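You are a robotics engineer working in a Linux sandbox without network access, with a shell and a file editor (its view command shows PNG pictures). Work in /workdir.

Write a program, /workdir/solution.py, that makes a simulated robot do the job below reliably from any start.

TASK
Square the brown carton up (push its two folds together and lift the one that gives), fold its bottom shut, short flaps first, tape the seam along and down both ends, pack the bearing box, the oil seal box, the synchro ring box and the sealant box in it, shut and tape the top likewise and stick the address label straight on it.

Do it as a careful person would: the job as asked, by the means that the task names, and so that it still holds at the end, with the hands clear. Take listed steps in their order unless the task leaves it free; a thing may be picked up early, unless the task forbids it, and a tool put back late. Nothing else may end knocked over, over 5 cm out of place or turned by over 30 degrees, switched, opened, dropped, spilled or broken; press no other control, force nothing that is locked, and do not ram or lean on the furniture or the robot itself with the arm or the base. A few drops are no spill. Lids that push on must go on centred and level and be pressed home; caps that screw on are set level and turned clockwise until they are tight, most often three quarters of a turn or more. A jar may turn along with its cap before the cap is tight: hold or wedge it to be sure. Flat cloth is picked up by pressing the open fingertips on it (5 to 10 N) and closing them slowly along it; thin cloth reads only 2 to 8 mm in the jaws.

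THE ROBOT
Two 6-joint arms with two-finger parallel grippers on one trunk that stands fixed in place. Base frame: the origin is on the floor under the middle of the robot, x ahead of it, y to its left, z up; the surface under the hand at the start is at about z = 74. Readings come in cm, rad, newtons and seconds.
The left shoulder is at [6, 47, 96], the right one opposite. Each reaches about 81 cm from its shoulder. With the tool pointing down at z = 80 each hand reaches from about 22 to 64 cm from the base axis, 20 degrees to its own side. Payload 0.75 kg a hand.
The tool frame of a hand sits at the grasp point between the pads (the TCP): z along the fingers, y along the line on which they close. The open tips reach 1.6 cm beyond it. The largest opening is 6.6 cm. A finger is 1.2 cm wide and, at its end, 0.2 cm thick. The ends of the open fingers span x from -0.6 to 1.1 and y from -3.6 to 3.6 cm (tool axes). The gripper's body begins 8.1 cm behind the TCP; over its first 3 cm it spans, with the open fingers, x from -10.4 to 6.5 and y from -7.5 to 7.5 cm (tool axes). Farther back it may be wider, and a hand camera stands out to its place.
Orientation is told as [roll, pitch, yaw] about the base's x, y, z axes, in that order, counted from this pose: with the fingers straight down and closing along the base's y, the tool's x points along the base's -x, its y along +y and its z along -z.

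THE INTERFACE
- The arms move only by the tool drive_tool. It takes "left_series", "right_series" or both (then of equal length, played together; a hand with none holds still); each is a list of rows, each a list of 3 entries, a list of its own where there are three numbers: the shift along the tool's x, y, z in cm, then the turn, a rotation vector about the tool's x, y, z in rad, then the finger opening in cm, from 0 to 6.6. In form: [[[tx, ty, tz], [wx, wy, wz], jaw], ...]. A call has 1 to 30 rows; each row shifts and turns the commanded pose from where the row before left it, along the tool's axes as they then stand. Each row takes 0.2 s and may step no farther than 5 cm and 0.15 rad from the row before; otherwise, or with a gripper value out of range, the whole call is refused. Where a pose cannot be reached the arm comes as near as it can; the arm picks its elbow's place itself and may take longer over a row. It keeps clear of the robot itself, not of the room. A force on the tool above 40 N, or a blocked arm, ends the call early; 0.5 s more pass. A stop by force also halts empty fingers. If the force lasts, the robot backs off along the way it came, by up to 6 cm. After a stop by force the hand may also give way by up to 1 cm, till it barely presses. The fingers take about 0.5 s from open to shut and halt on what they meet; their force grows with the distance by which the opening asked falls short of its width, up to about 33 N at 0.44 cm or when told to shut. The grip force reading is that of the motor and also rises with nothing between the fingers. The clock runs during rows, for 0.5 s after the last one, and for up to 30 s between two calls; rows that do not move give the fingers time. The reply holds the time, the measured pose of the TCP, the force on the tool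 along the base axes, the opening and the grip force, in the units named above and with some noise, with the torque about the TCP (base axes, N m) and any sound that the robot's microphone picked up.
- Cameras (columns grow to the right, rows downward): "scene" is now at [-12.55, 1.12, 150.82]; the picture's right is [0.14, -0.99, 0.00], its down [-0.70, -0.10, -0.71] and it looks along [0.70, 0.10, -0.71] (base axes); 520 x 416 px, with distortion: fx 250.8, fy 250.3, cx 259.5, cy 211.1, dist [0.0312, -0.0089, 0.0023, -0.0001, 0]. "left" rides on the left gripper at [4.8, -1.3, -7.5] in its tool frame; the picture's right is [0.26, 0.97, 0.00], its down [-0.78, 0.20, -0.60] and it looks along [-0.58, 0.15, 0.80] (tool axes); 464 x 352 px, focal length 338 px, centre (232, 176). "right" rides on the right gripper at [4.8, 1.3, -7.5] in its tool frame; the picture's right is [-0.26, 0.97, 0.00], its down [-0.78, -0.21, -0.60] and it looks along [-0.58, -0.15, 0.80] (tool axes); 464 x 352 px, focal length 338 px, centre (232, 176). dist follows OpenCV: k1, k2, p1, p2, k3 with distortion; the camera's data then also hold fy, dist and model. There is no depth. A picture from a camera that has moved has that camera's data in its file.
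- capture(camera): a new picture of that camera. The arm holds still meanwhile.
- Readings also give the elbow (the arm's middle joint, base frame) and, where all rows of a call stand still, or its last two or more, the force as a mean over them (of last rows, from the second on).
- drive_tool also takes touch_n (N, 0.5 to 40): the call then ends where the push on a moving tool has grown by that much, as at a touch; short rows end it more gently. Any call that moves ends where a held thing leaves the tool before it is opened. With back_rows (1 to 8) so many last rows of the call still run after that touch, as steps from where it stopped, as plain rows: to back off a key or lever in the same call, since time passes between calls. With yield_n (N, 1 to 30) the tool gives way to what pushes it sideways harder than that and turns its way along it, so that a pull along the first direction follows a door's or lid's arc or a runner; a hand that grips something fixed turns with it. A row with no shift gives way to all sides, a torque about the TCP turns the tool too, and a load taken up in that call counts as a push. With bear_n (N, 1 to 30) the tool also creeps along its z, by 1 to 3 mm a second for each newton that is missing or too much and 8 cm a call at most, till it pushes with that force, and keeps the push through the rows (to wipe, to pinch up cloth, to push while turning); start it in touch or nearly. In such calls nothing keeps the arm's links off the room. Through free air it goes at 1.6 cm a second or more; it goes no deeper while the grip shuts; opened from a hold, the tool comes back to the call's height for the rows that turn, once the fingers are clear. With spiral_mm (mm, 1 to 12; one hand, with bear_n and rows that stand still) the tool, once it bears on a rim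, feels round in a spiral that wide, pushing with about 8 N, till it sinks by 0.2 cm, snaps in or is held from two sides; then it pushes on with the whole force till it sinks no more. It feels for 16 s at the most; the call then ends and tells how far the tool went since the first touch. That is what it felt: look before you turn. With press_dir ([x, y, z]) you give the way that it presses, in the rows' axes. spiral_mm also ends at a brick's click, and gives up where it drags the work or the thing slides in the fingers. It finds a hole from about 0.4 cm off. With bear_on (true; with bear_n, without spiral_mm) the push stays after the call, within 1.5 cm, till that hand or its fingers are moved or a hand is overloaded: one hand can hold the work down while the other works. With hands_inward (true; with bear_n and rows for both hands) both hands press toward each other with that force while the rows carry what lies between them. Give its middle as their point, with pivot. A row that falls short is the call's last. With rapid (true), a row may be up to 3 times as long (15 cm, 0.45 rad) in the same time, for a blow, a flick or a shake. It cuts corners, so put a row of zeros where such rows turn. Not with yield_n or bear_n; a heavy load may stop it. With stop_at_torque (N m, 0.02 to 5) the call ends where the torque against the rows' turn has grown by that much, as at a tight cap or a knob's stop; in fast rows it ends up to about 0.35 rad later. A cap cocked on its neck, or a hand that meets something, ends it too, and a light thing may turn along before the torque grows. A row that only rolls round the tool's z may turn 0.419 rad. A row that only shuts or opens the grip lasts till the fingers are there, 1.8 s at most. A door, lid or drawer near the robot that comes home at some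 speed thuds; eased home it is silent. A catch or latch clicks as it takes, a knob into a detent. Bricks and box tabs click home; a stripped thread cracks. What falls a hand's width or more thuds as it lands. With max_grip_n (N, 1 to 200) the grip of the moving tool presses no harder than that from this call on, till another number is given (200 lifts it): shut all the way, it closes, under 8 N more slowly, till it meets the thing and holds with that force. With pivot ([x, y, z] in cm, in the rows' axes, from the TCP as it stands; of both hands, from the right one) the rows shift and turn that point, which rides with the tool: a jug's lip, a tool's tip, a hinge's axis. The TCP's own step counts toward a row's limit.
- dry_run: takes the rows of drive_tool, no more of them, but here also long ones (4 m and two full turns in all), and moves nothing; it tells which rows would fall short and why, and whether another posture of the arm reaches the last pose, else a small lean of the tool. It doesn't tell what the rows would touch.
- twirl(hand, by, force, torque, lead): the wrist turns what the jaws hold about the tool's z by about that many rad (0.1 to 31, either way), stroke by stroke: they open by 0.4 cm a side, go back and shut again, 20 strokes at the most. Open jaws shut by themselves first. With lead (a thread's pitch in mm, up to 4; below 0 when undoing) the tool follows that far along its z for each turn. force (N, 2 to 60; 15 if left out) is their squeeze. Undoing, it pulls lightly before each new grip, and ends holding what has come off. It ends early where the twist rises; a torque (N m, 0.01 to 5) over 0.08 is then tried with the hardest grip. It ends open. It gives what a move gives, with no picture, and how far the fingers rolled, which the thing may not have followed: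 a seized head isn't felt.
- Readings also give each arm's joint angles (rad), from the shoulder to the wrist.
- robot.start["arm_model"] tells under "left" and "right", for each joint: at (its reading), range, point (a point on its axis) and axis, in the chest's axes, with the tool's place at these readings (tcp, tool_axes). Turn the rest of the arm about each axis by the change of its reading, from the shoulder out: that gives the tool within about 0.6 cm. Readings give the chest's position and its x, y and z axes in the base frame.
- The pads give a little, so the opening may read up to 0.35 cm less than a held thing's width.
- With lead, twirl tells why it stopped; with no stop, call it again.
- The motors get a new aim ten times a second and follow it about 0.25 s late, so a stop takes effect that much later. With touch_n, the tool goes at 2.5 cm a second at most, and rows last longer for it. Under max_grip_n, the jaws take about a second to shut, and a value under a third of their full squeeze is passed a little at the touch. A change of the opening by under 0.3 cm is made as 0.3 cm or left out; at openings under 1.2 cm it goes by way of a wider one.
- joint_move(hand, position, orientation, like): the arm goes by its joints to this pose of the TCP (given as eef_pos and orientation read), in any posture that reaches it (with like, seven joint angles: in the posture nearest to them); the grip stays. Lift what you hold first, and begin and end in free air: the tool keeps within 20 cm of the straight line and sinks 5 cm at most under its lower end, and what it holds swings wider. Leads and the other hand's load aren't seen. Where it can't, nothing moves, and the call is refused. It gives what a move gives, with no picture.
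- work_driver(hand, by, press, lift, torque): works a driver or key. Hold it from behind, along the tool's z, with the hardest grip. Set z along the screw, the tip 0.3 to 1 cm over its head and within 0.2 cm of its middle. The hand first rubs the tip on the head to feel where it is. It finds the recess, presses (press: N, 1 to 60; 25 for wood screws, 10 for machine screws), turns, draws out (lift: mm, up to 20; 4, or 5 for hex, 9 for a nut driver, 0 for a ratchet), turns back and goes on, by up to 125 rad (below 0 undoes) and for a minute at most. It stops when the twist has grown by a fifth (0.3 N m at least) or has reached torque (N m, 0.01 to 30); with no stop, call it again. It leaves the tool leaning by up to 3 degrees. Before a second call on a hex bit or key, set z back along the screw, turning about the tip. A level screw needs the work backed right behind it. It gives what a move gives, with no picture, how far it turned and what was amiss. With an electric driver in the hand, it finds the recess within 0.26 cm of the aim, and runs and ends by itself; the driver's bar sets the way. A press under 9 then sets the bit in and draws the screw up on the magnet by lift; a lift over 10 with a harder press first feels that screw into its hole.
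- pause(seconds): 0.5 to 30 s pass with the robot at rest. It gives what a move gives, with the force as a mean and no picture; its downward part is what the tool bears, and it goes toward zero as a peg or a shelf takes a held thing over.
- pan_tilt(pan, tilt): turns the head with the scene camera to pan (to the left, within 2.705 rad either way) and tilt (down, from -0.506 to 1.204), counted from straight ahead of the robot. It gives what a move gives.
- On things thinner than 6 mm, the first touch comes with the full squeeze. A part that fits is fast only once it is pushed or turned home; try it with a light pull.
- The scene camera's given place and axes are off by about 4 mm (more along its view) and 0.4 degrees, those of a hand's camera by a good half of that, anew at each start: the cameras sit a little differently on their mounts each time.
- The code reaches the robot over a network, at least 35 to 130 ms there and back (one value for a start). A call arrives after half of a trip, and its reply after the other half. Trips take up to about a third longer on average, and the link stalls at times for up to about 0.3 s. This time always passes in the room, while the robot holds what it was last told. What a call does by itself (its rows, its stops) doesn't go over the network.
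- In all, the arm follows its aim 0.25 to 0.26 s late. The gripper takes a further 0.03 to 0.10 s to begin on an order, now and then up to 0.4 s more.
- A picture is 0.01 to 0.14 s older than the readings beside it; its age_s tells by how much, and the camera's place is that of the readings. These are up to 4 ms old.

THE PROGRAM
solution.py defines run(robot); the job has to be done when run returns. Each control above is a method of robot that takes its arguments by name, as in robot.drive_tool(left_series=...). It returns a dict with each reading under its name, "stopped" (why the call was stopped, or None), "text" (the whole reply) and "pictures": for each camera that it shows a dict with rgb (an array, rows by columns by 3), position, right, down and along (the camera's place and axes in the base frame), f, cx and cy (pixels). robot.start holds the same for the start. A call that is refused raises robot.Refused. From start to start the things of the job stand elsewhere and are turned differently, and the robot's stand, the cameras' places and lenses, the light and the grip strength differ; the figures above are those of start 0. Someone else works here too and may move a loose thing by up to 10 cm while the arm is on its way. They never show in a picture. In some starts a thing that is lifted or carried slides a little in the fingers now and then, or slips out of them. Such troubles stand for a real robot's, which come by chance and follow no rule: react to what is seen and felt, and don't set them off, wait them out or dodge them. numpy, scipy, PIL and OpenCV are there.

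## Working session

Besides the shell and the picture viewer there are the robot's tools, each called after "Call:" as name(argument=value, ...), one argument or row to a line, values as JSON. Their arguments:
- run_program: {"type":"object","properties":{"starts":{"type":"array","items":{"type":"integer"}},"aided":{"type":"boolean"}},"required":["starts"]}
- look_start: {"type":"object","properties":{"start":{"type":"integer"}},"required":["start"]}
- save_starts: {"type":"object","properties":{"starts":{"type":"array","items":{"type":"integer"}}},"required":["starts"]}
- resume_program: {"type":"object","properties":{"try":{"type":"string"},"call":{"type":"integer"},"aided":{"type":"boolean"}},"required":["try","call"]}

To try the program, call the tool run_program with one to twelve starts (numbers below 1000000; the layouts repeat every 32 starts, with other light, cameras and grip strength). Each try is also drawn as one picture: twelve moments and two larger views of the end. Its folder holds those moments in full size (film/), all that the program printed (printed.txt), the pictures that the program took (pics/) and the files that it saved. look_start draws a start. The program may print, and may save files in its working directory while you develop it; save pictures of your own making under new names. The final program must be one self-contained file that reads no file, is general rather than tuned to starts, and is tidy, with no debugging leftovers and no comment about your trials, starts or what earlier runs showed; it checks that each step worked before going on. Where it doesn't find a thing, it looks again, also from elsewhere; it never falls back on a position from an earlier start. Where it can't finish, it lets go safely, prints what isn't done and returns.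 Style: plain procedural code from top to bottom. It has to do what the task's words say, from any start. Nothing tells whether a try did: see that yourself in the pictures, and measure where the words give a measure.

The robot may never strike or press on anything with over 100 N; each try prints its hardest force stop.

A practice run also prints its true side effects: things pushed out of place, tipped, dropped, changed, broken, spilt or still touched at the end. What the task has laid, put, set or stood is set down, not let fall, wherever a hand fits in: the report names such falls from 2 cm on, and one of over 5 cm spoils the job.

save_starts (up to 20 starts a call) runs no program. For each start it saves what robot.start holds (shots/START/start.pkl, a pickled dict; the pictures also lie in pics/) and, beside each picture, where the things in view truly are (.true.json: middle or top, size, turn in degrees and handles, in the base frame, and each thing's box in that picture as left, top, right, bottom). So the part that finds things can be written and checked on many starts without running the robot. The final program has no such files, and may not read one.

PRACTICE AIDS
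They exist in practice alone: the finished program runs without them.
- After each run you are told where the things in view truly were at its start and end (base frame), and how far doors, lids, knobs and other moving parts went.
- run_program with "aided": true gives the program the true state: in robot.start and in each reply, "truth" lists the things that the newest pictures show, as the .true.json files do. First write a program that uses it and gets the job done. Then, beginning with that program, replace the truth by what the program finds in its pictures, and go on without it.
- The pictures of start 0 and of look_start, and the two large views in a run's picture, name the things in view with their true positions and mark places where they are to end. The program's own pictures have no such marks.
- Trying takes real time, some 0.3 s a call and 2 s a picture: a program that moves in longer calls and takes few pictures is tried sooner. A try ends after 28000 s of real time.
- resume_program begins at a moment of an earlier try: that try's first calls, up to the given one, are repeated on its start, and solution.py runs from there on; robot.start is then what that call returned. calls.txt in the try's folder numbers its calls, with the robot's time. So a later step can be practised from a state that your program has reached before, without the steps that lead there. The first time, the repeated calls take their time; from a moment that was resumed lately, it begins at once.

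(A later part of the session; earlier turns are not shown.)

```bash
cd /workdir; wc -l src/*.py; cat src/a_core.py
```

```text
   424 src/a_core.py
   363 src/b_see.py
   200 src/b_things.py
   246 src/c_open.py
   305 src/d_flaps.py
   238 src/e_tape.py
   164 src/f_pack.py
   130 src/g_label.py
    66 src/h_job.py
   117 src/z_dbg.py
  2253 total
"""Erect, tape, pack, close and label a carton with a two-armed robot. Lengths in cm, angles in rad."""
import cv2
import numpy as np
from scipy import ndimage, optimize
from scipy.spatial.transform import Rotation

TABLE = 74.0
UP = np.array([0.0, 0.0, 1.0])
HANDS = ('left', 'right')
SIDE = {'left': 1, 'right': -1}

# The arms
SHOULDER = {'left': np.array([6.0, 47.0, 96.0]), 'right': np.array([6.0, -47.0, 96.0])}
UPPER_ARM, FOREARM, WRIST_TO_TCP, ELBOW_KINK = 30.59, 30.0, 20.0, 0.196
TCP_TO_TIP = 1.6
OPEN = 6.6
POINTING_DOWN = np.diag([-1.0, 1.0, -1.0])
# Balls that cover a hand, in tool axes: x, y, z, radius
HAND_BALLS = np.array([[0, s * y, z, r] for s in (-1, 1) for y, z, r in
                       ((0.3, 0.6, 1.0), (3.3, 0.6, 1.0), (1.5, -2, 1.6), (4.0, -2, 1.6), (2, -5.5, 2.3),
                        (4.8, -5.5, 2.3), (2, -10.3, 3.0), (5.4, -10.3, 3.0))]
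                      + [[-8, 0, -11, 3.0], [-4.5, 0, -13.5, 3.0], [4.8, 0, -9, 2.2], [0, 0, -15, 3.8], [0, 0, -20, 3.8]])
# Edges of the left arm's foot on the robot's base, as x, y of both ends
BASE_TOP, BASE_COLOUR = 83.3, np.array([1.0, 1.0, 1.04])
ARM_FOOT = np.array([[2.5, 37.25, 9.5, 37.25], [10.75, 37.55, 15.35, 42.15], [1.5, 37.8, -2.1, 41.4],
                     [3.7, 41.25, 8.3, 41.25], [9.2, 41.5, 12.2, 44.5], [3.1, 41.8, 0.9, 44.0]])

# The carton, measured between its creases
LENGTH, WIDTH, HEIGHT, FLAP, CARD = 22.0, 15.0, 10.1, 7.5, 0.35

state = {}


class Failed(Exception):
    """A step can't be done; the message says which."""


class Again(Failed):
    """A step has not worked, but may when it is begun anew."""


def need(condition, trouble):
    if not condition:
        raise Again(trouble)


# ---------------------------------------------------------------- geometry

def vec(*values):
    return np.array(values, float)


def unit(v):
    return np.asarray(v, float) / np.linalg.norm(v)


def level(v):
    return np.asarray(v, float) * (1, 1, 0)


def heading(angle):
    return vec(np.cos(angle), np.sin(angle), 0)


def bearing(v):
    return np.arctan2(v[1], v[0])


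def wrap(angle, period=2 * np.pi):
    return (angle + period / 2) % period - period / 2


def turn(axis, angle):
    return Rotation.from_rotvec(unit(axis) * angle).as_matrix()


def rotvec(R):
    return Rotation.from_matrix(R).as_rotvec()


def frame(z, y):
    z = unit(z)
    y = unit(y - z * (y @ z))
    return np.stack([np.cross(y, z), y, z], 1)


def tilted(toward, tilt, roll=0.0):
    """Tool axes with the fingers tilted from straight down toward a level direction, closing level at roll 0."""
    return frame(-UP * np.cos(tilt) + toward * np.sin(tilt), np.cross(UP, toward)) @ turn(UP, roll)


def tip_at(point, R, *jaw):
    """The pose that has the middle of the fingertips at a point."""
    return (np.asarray(point, float) - TCP_TO_TIP * R[:, 2], R) + jaw


# ---------------------------------------------------------------- kinematics

def joints_for(hand, p, R, flip=False):
    """Waist, shoulder, elbow and three wrist angles for a pose."""
    wrist = p - WRIST_TO_TCP * R[:, 2] - SHOULDER[hand]
    bend = np.arccos(np.clip((wrist @ wrist - UPPER_ARM ** 2 - FOREARM ** 2) / (2 * UPPER_ARM * FOREARM), -1, 1))
    lean = (np.arctan2(np.hypot(*wrist[:2]), wrist[2])
            - np.arctan2(FOREARM * np.sin(bend), UPPER_ARM + FOREARM * np.cos(bend)))
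    M = (turn(UP, bearing(wrist)) @ turn((0, 1, 0), lean + bend)).T @ R
    twist, pitch, roll = np.arctan2(M[1, 2], M[0, 2]), np.arccos(np.clip(M[2, 2], -1, 1)), np.arctan2(M[2, 1], -M[2, 0])
    if flip:
        twist, pitch, roll = wrap(twist + np.pi), -pitch, wrap(roll + np.pi)
    return vec(bearing(wrist), lean - ELBOW_KINK, bend + ELBOW_KINK, twist, pitch, roll)


def slack(hand, p, R, flip=False):
    """How far a pose is inside the joint ranges; below 0 it is out of reach."""
    q = joints_for(hand, p, R, flip)
    return min(1.2 - q[1], q[2] - 0.55, 3.05 - q[2], 3.05 - abs(q[3]), 2.15 - q[4], q[4] + 1.8, 3.05 - abs(q[5]))


def comfort(hand, poses, flip=False):
    """How far a series of poses keeps from the joints' limits, and from making a joint jump."""
    q = np.array([joints_for(hand, *pose[:2], flip) for pose in poses])
    return min(min(slack(hand, *pose[:2], flip) for pose in poses), 0.3 * (1.3 - np.abs(np.diff(q, axis=0)).max()))


def arm_at(hand, q):
    """TCP, tool axes and the forearm's direction for rows of joint angles."""
    q = np.atleast_2d(q)
    upper = Rotation.from_euler('ZY', np.stack([q[:, 0], q[:, 1] + ELBOW_KINK], 1)).as_matrix()
    fore = Rotation.from_euler('ZY', np.stack([q[:, 0], q[:, 1] + q[:, 2]], 1)).as_matrix()
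    R = fore @ Rotation.from_euler('ZYZ', q[:, 3:]).as_matrix()
    p = SHOULDER[hand] + UPPER_ARM * upper[:, :, 2] + FOREARM * fore[:, :, 2] + WRIST_TO_TCP * R[:, :, 2]
    return p, R, fore[:, :, 2]


def arm_balls(hand, q):
    """Centres (rows by balls by 3) and radii of balls that cover the hand and forearm."""
    p, R, fore = arm_at(hand, q)
    centres = p[:, None] + np.einsum('nij,kj->nki', R, HAND_BALLS[:, :3])
    forearm = centres[:, -1:] - fore[:, None] * vec(6, 12, 18, 24, 30)[:, None]
    return np.concatenate([centres, forearm], 1), np.r_[HAND_BALLS[:, 3], [3.6] * 5]


def plan_distance(points, *names):
    """How far points are from the nearest of some obstacles, seen from above."""
    return np.min([np.linalg.norm(np.maximum(np.abs(level(points - middle) @ axes) - np.asarray(size) / 2, 0), axis=-1)
                   for middle, axes, size in map(state['obstacles'].get, names)], 0)


def clearance(hand, q, names=None):
    """For rows of joint angles, the least distance to the other arm, and to all obstacles or the named ones."""
    centres, radii = arm_balls(hand, q)
    nearest = np.full(len(centres), 99.0)
    for middle, axes, size in map(state['obstacles'].get, names or state['obstacles']):
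        outside = np.abs((centres - middle) @ axes) - np.asarray(size) / 2
        distance = np.linalg.norm(np.maximum(outside, 0), axis=2) + np.minimum(outside.max(2), 0)
        nearest = np.minimum(nearest, (distance - radii).min(1))
    others, other_radii = arm_balls(other(hand), joints(other(hand)))
    between = np.linalg.norm(centres[:, :, None] - others[0], axis=3) - radii[:, None] - other_radii
    return np.minimum(nearest, between.min((1, 2)))


# ---------------------------------------------------------------- readings

def other(hand):
    return 'left' if hand == 'right' else 'right'


def measured(hand):
    reply = state['reply']
    return (np.array(reply[hand + '_eef_pos'], float),
            Rotation.from_euler('xyz', reply[hand + '_orientation']).as_matrix() @ POINTING_DOWN)


def tip(hand):
    p, R = measured(hand)
    return p + TCP_TO_TIP * R[:, 2]


def gap(hand):
    return state['reply'][hand + '_finger_gap']


def joints(hand):
    q = state['reply'][hand + '_joint angles']
    sign = -SIDE[hand]
    return vec(sign * q[0], q[1], q[3], sign * q[4], q[5], sign * q[6])


# ---------------------------------------------------------------- motion
# For each hand, 'goal' is the pose wanted, 'trim' the shift and turn added to it against sag and
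# friction, 'sag' the part of that which it needs in free air, and 'aim' the pose that the robot was last told.

def begin(robot):
    state.update(robot=robot, reply=robot.start, goal={}, aim={}, trim={}, sag={}, heard='', jaw={h: OPEN for h in HANDS})
    state.update({'camera error': np.zeros(6), 'white balance': 1.0, 'fallen': set(), 'packed': {}})
    state['obstacles'] = {'table': (vec(60, 0, TABLE - 10), np.eye(3), (200, 300, 20)),
                          'robot base': (vec(-2.2, 0, 73.3), np.eye(3), (40, 120, 20)),
                          'leaflet and wall': (vec(92, 0, 90), np.eye(3), (40, 300, 32))}
    for hand in HANDS:
        restart(hand, measured(hand))


def restart(hand, pose):
    state['goal'][hand] = state['aim'][hand] = pose
    state['trim'][hand] = np.zeros(6)
    state['sag'][hand] = 0.0


def drive(paths, **options):
    """Play rows of (position, axes, opening) for one hand or both; returns why the robot stopped, if it did."""
    for first in range(0, max(map(len, paths.values())), 30):
        series = {}
        for hand, path in paths.items():
            rows = []
            for p1, R1, jaw in path[first:first + 30]:
                p, R = state['aim'][hand]
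                rows.append([(R.T @ (p1 - p)).tolist(), rotvec(R.T @ R1).tolist(), float(jaw)])
                state['aim'][hand] = (p1, R1)
            series[hand + '_series'] = rows
        reply = state['reply'] = state['robot'].drive_tool(**series, **options)
        state['heard'] += ''.join(line for line in reply['text'].splitlines() if line.startswith('heard'))
        if reply['stopped'] or 'out of reach' in reply['text']:
            for hand in paths:
                restart(hand, measured(hand))
            if reply['stopped']:
                keep_pressing([hand for hand in HANDS if hand not in paths])
            return reply['stopped'] or 'out of reach'
    return None


def keep_pressing(hands):
    """A stop lets both arms go slack; give a hand that had no part in it its push back."""
    for hand in hands:
        (p, R), (p_now, R_now) = state['aim'][hand], measured(hand)
        step = [(R_now.T @ (p - state['sag'][hand] * UP - p_now) / 4).tolist(), [0.0] * 3, float(state['jaw'][hand])]
        state['aim'][hand] = (p, R_now)
        state['reply'] = state['robot'].drive_tool(**{hand + '_series': [step] * 4})
        if state['reply']['stopped']:
            for either in HANDS:
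                restart(either, measured(either))


def move(speed=12.0, spin=0.6, **arguments):
    """Straight moves: left= and right= take a pose (position, axes[, opening]) or a list of them."""
    routes = {h: arguments.pop(h) for h in HANDS if h in arguments}
    routes = {h: [route] if isinstance(route, tuple) else route for h, route in routes.items()}
    last = {h: state['aim'][h] for h in routes}
    paths = {h: [] for h in routes}
    for i in range(max(map(len, routes.values()))):
        steps = {}
        for hand, route in routes.items():
            p, R, *jaw = route[min(i, len(route) - 1)]
            state['goal'][hand], trim = (p, R), state['trim'][hand]
            state['jaw'][hand] = jaw[0] if jaw else state['jaw'][hand]
            R = Rotation.from_rotvec(trim[3:]).as_matrix() @ R
            steps[hand] = (p + trim[:3] - last[hand][0], rotvec(last[hand][1].T @ R))
        seconds = max(max(np.linalg.norm(d) / speed, np.linalg.norm(w) / spin) for d, w in steps.values())
        count = max(1, int(np.ceil(seconds / 0.2)))
        for hand, (d, w) in steps.items():
            p, R = last[hand][:2]
            paths[hand] += [(p + d * k / count, R @ Rotation.from_rotvec(w * k / count).as_matrix(), state['jaw'][hand])
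                            for k in range(1, count + 1)]
            last[hand] = paths[hand][-1]
    return drive(paths, **arguments)


def correct(hand, pressing=(), gain=0.8):
    """Add what the hand misses its goal by to its trim, except along the directions in which it presses."""
    (p, R), (p_now, R_now) = state['goal'][hand], measured(hand)
    miss = p - p_now
    for direction in pressing:
        miss = miss - direction * (miss @ direction)
    limit = np.repeat([6.5, 0.15], 3)
    state['trim'][hand] = np.clip(state['trim'][hand] + gain * np.r_[miss, rotvec(R @ R_now.T)], -limit, limit)
    if not pressing:
        state['sag'][hand] = np.clip(state['trim'][hand][2], 0, 1.3)


def steer(hand, poses, speed=8.0, pressing=()):
    """Go through the poses one call at a time, correcting after each. Joint friction alone can stop a call, so
    a stopped one is tried once more."""
    for pose in poses:
        trim = state['trim'][hand]
        if move(speed, **{hand: pose}):
            state['trim'][hand] = trim
            if move(speed / 2, **{hand: pose}):
                return
        correct(hand, pressing)


def stand_firm(hand):
    """Let a hand that presses on something push back against what moves it aside."""
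    if np.linalg.norm(level(measured(hand)[0] - state['goal'][hand][0])) > 0.25:
        correct(hand, [UP], 1.0)
        move(5, **{hand: state['goal'][hand]})


def press_down(hand, depth=4.2):
    """Aim a hand that rests on something so far below where it is, or less far where that is too much.
    Where it then stands becomes its goal."""
    goal, trim = state['goal'][hand], state['trim'][hand].copy()
    for _ in range(5):
        trim[2] = measured(hand)[0][2] - depth - goal[0][2]
        state['trim'][hand] = trim.copy()
        if move(4, **{hand: goal}):
            depth *= 0.85
        elif measured(hand)[0][2] - state['aim'][hand][0][2] > depth - 0.4:
            break
    aside = level(measured(hand)[0] - state['goal'][hand][0])
    state['goal'][hand] = shifted(hand, aside)
    state['trim'][hand][:3] -= aside


def bear_down(hand, pose):
    """Keep the push that the hand exerts, and add to it till the hand is down at the pose."""
    state['trim'][hand][:3] = state['aim'][hand][0] - pose[0]
    for _ in range(4):
        move(5, **{hand: pose})
        if measured(hand)[0][2] < pose[0][2] + 0.15:
            break
        correct(hand, gain=1.0)


def shifted(hand, by, *jaw):
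    p, R = state['goal'][hand]
    return (p + by, R) + jaw


def withdraw(hand, *shifts):
    """Take a hand away through shifts from where it is; where the arm can't go straight, by its joints."""
    p, R = state['goal'][hand]
    if move(8, **{hand: [(p + shift, R) for shift in shifts]}):
        for shift in shifts:
            if (p + shift)[2] > measured(hand)[0][2] + 1:
                joint_move(hand, raised(hand, joints_for(hand, p + shift, R, joints(hand)[4] < 0), 0))


def set_jaw(hand, opening, **options):
    state['jaw'][hand] = opening
    return drive({hand: [state['aim'][hand] + (opening,)] * 4}, **options)


def joint_move(hand, q):
    """Go to joint angles along a straight line in joint space, in halves where the robot refuses the whole."""
    p, R, _ = arm_at(hand, q)
    sign = -SIDE[hand]
    like = [float(a) for a in (sign * q[0], q[1], 0.0, q[2], sign * q[3], q[4], sign * q[5])]
    try:
        state['reply'] = state['robot'].joint_move(
            hand=hand, position=p[0].tolist(), like=like,
            orientation=Rotation.from_matrix(R[0] @ POINTING_DOWN).as_euler('xyz').tolist())
    except state['robot'].Refused as refusal:
        if np.abs(q - joints(hand)).max() < 0.4:
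            raise Again('the %s arm has no way on: %s' % (hand, refusal))
        joint_move(hand, (q + joints(hand)) / 2)
        joint_move(hand, q)
        return
    restart(hand, measured(hand) if state['reply']['stopped'] else (p[0], R[0]))
    if state['reply']['stopped']:
        keep_pressing([other(hand)])


def raised(hand, q, lift):
    """Joint angles with the tool higher up, and drawn toward the shoulder as far as that takes."""
    p, R, _ = arm_at(hand, q)
    wrist = p[0] - WRIST_TO_TCP * R[0][:, 2] + lift * UP - SHOULDER[hand]
    wrist[:2] *= min(1.0, np.sqrt(max(57.0 ** 2 - wrist[2] ** 2, 400)) / np.hypot(*wrist[:2]))
    lifted = joints_for(hand, SHOULDER[hand] + wrist + WRIST_TO_TCP * R[0][:, 2], R[0], q[4] < 0)
    if np.abs(lifted[3:] - q[3:]).max() > 1.2 or lifted[4] > 2.1 or np.abs(lifted[3:]).max() > 3.05:
        lifted[3:] = q[3:]
    return lifted


def travel(hand, pose, flip=False):
    """Go from free air to a pose in free air, lifting the way as far as it takes to pass clear of everything."""
    if slack(hand, *pose[:2], flip) < -0.1:
        raise Failed('the %s arm does not reach %s' % (hand, np.round(pose[0])))
    start, end = joints(hand), joints_for(hand, *pose[:2], flip)
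    along = np.linspace(0, 1, 24)[:, None]
    at_start, at_end = clearance(hand, start)[0], clearance(hand, end)[0]
    best = None
    for first, second in sorted(((a, b) for a in range(0, 36, 7) for b in range(0, 36, 7)), key=sum):
        stops = [start] + [raised(hand, q, lift) for q, lift in ((start, first), (end, second)) if lift] + [end]
        q = np.concatenate([a + (b - a) * along for a, b in zip(stops, stops[1:])])
        wanted = np.minimum(4.0, np.minimum(at_start - 0.5 + 6 * np.abs(q - start).max(1),
                                            at_end - 0.5 + 6 * np.abs(q - end).max(1)))
        spare = (clearance(hand, q) - wanted).min()
        if best is None or spare > best[0]:
            best = (spare, stops)
        if spare >= 0:
            break
    for q in best[1][1:]:
        joint_move(hand, q)
    if len(pose) > 2 and pose[2] != state['jaw'][hand]:
        set_jaw(hand, pose[2])


def park(hand):
    """Put a hand up at its own side, out of the way and out of the scene camera's view of the work."""
    place = vec(30, 50 * SIDE[hand], 108)
    if np.linalg.norm(measured(hand)[0] - place) > 5:
        travel(hand, (place, tilted(heading(0), 0.5)))


def viewing(hand, eye, target):
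    """The most comfortable pose that has a hand's camera at one point, looking at another."""
    place, along = vec(4.8, -1.3 * SIDE[hand], -7.5), vec(-0.58, 0.15 * SIDE[hand], 0.8)
    mount = frame(along, vec(0, 1, 0))
    axes = [frame(target - eye, vec(0.6, 0.8, 0)) @ turn(UP, spin) @ mount.T for spin in np.arange(0, 6.2, 0.3)]
    return max(((eye - R @ place, R) for R in axes),
               key=lambda pose: min(slack(hand, *pose), 0.05 * clearance(hand, joints_for(hand, *pose))[0]))


def feel_table(hand, pose, heights=(3.0, 1.5)):
    """Lower a hand to a pose that rests on the table; returns how much higher it reads there than expected."""
    p, R = pose[:2]
    steer(hand, [(p + z * UP, R) for z in heights])
    sunk = []
    for z in np.arange(heights[-1] - 0.7, -3.0, -0.5):
        height = measured(hand)[0][2]
        stopped = move(5, **{hand: (p + z * UP, R)})
        sunk.append(height - measured(hand)[0][2])
        if stopped or sunk[-1] < 0.1 and (max(sunk) > 0.25 or len(sunk) > 2):
            break
    return measured(hand)[0][2] - p[2]
```

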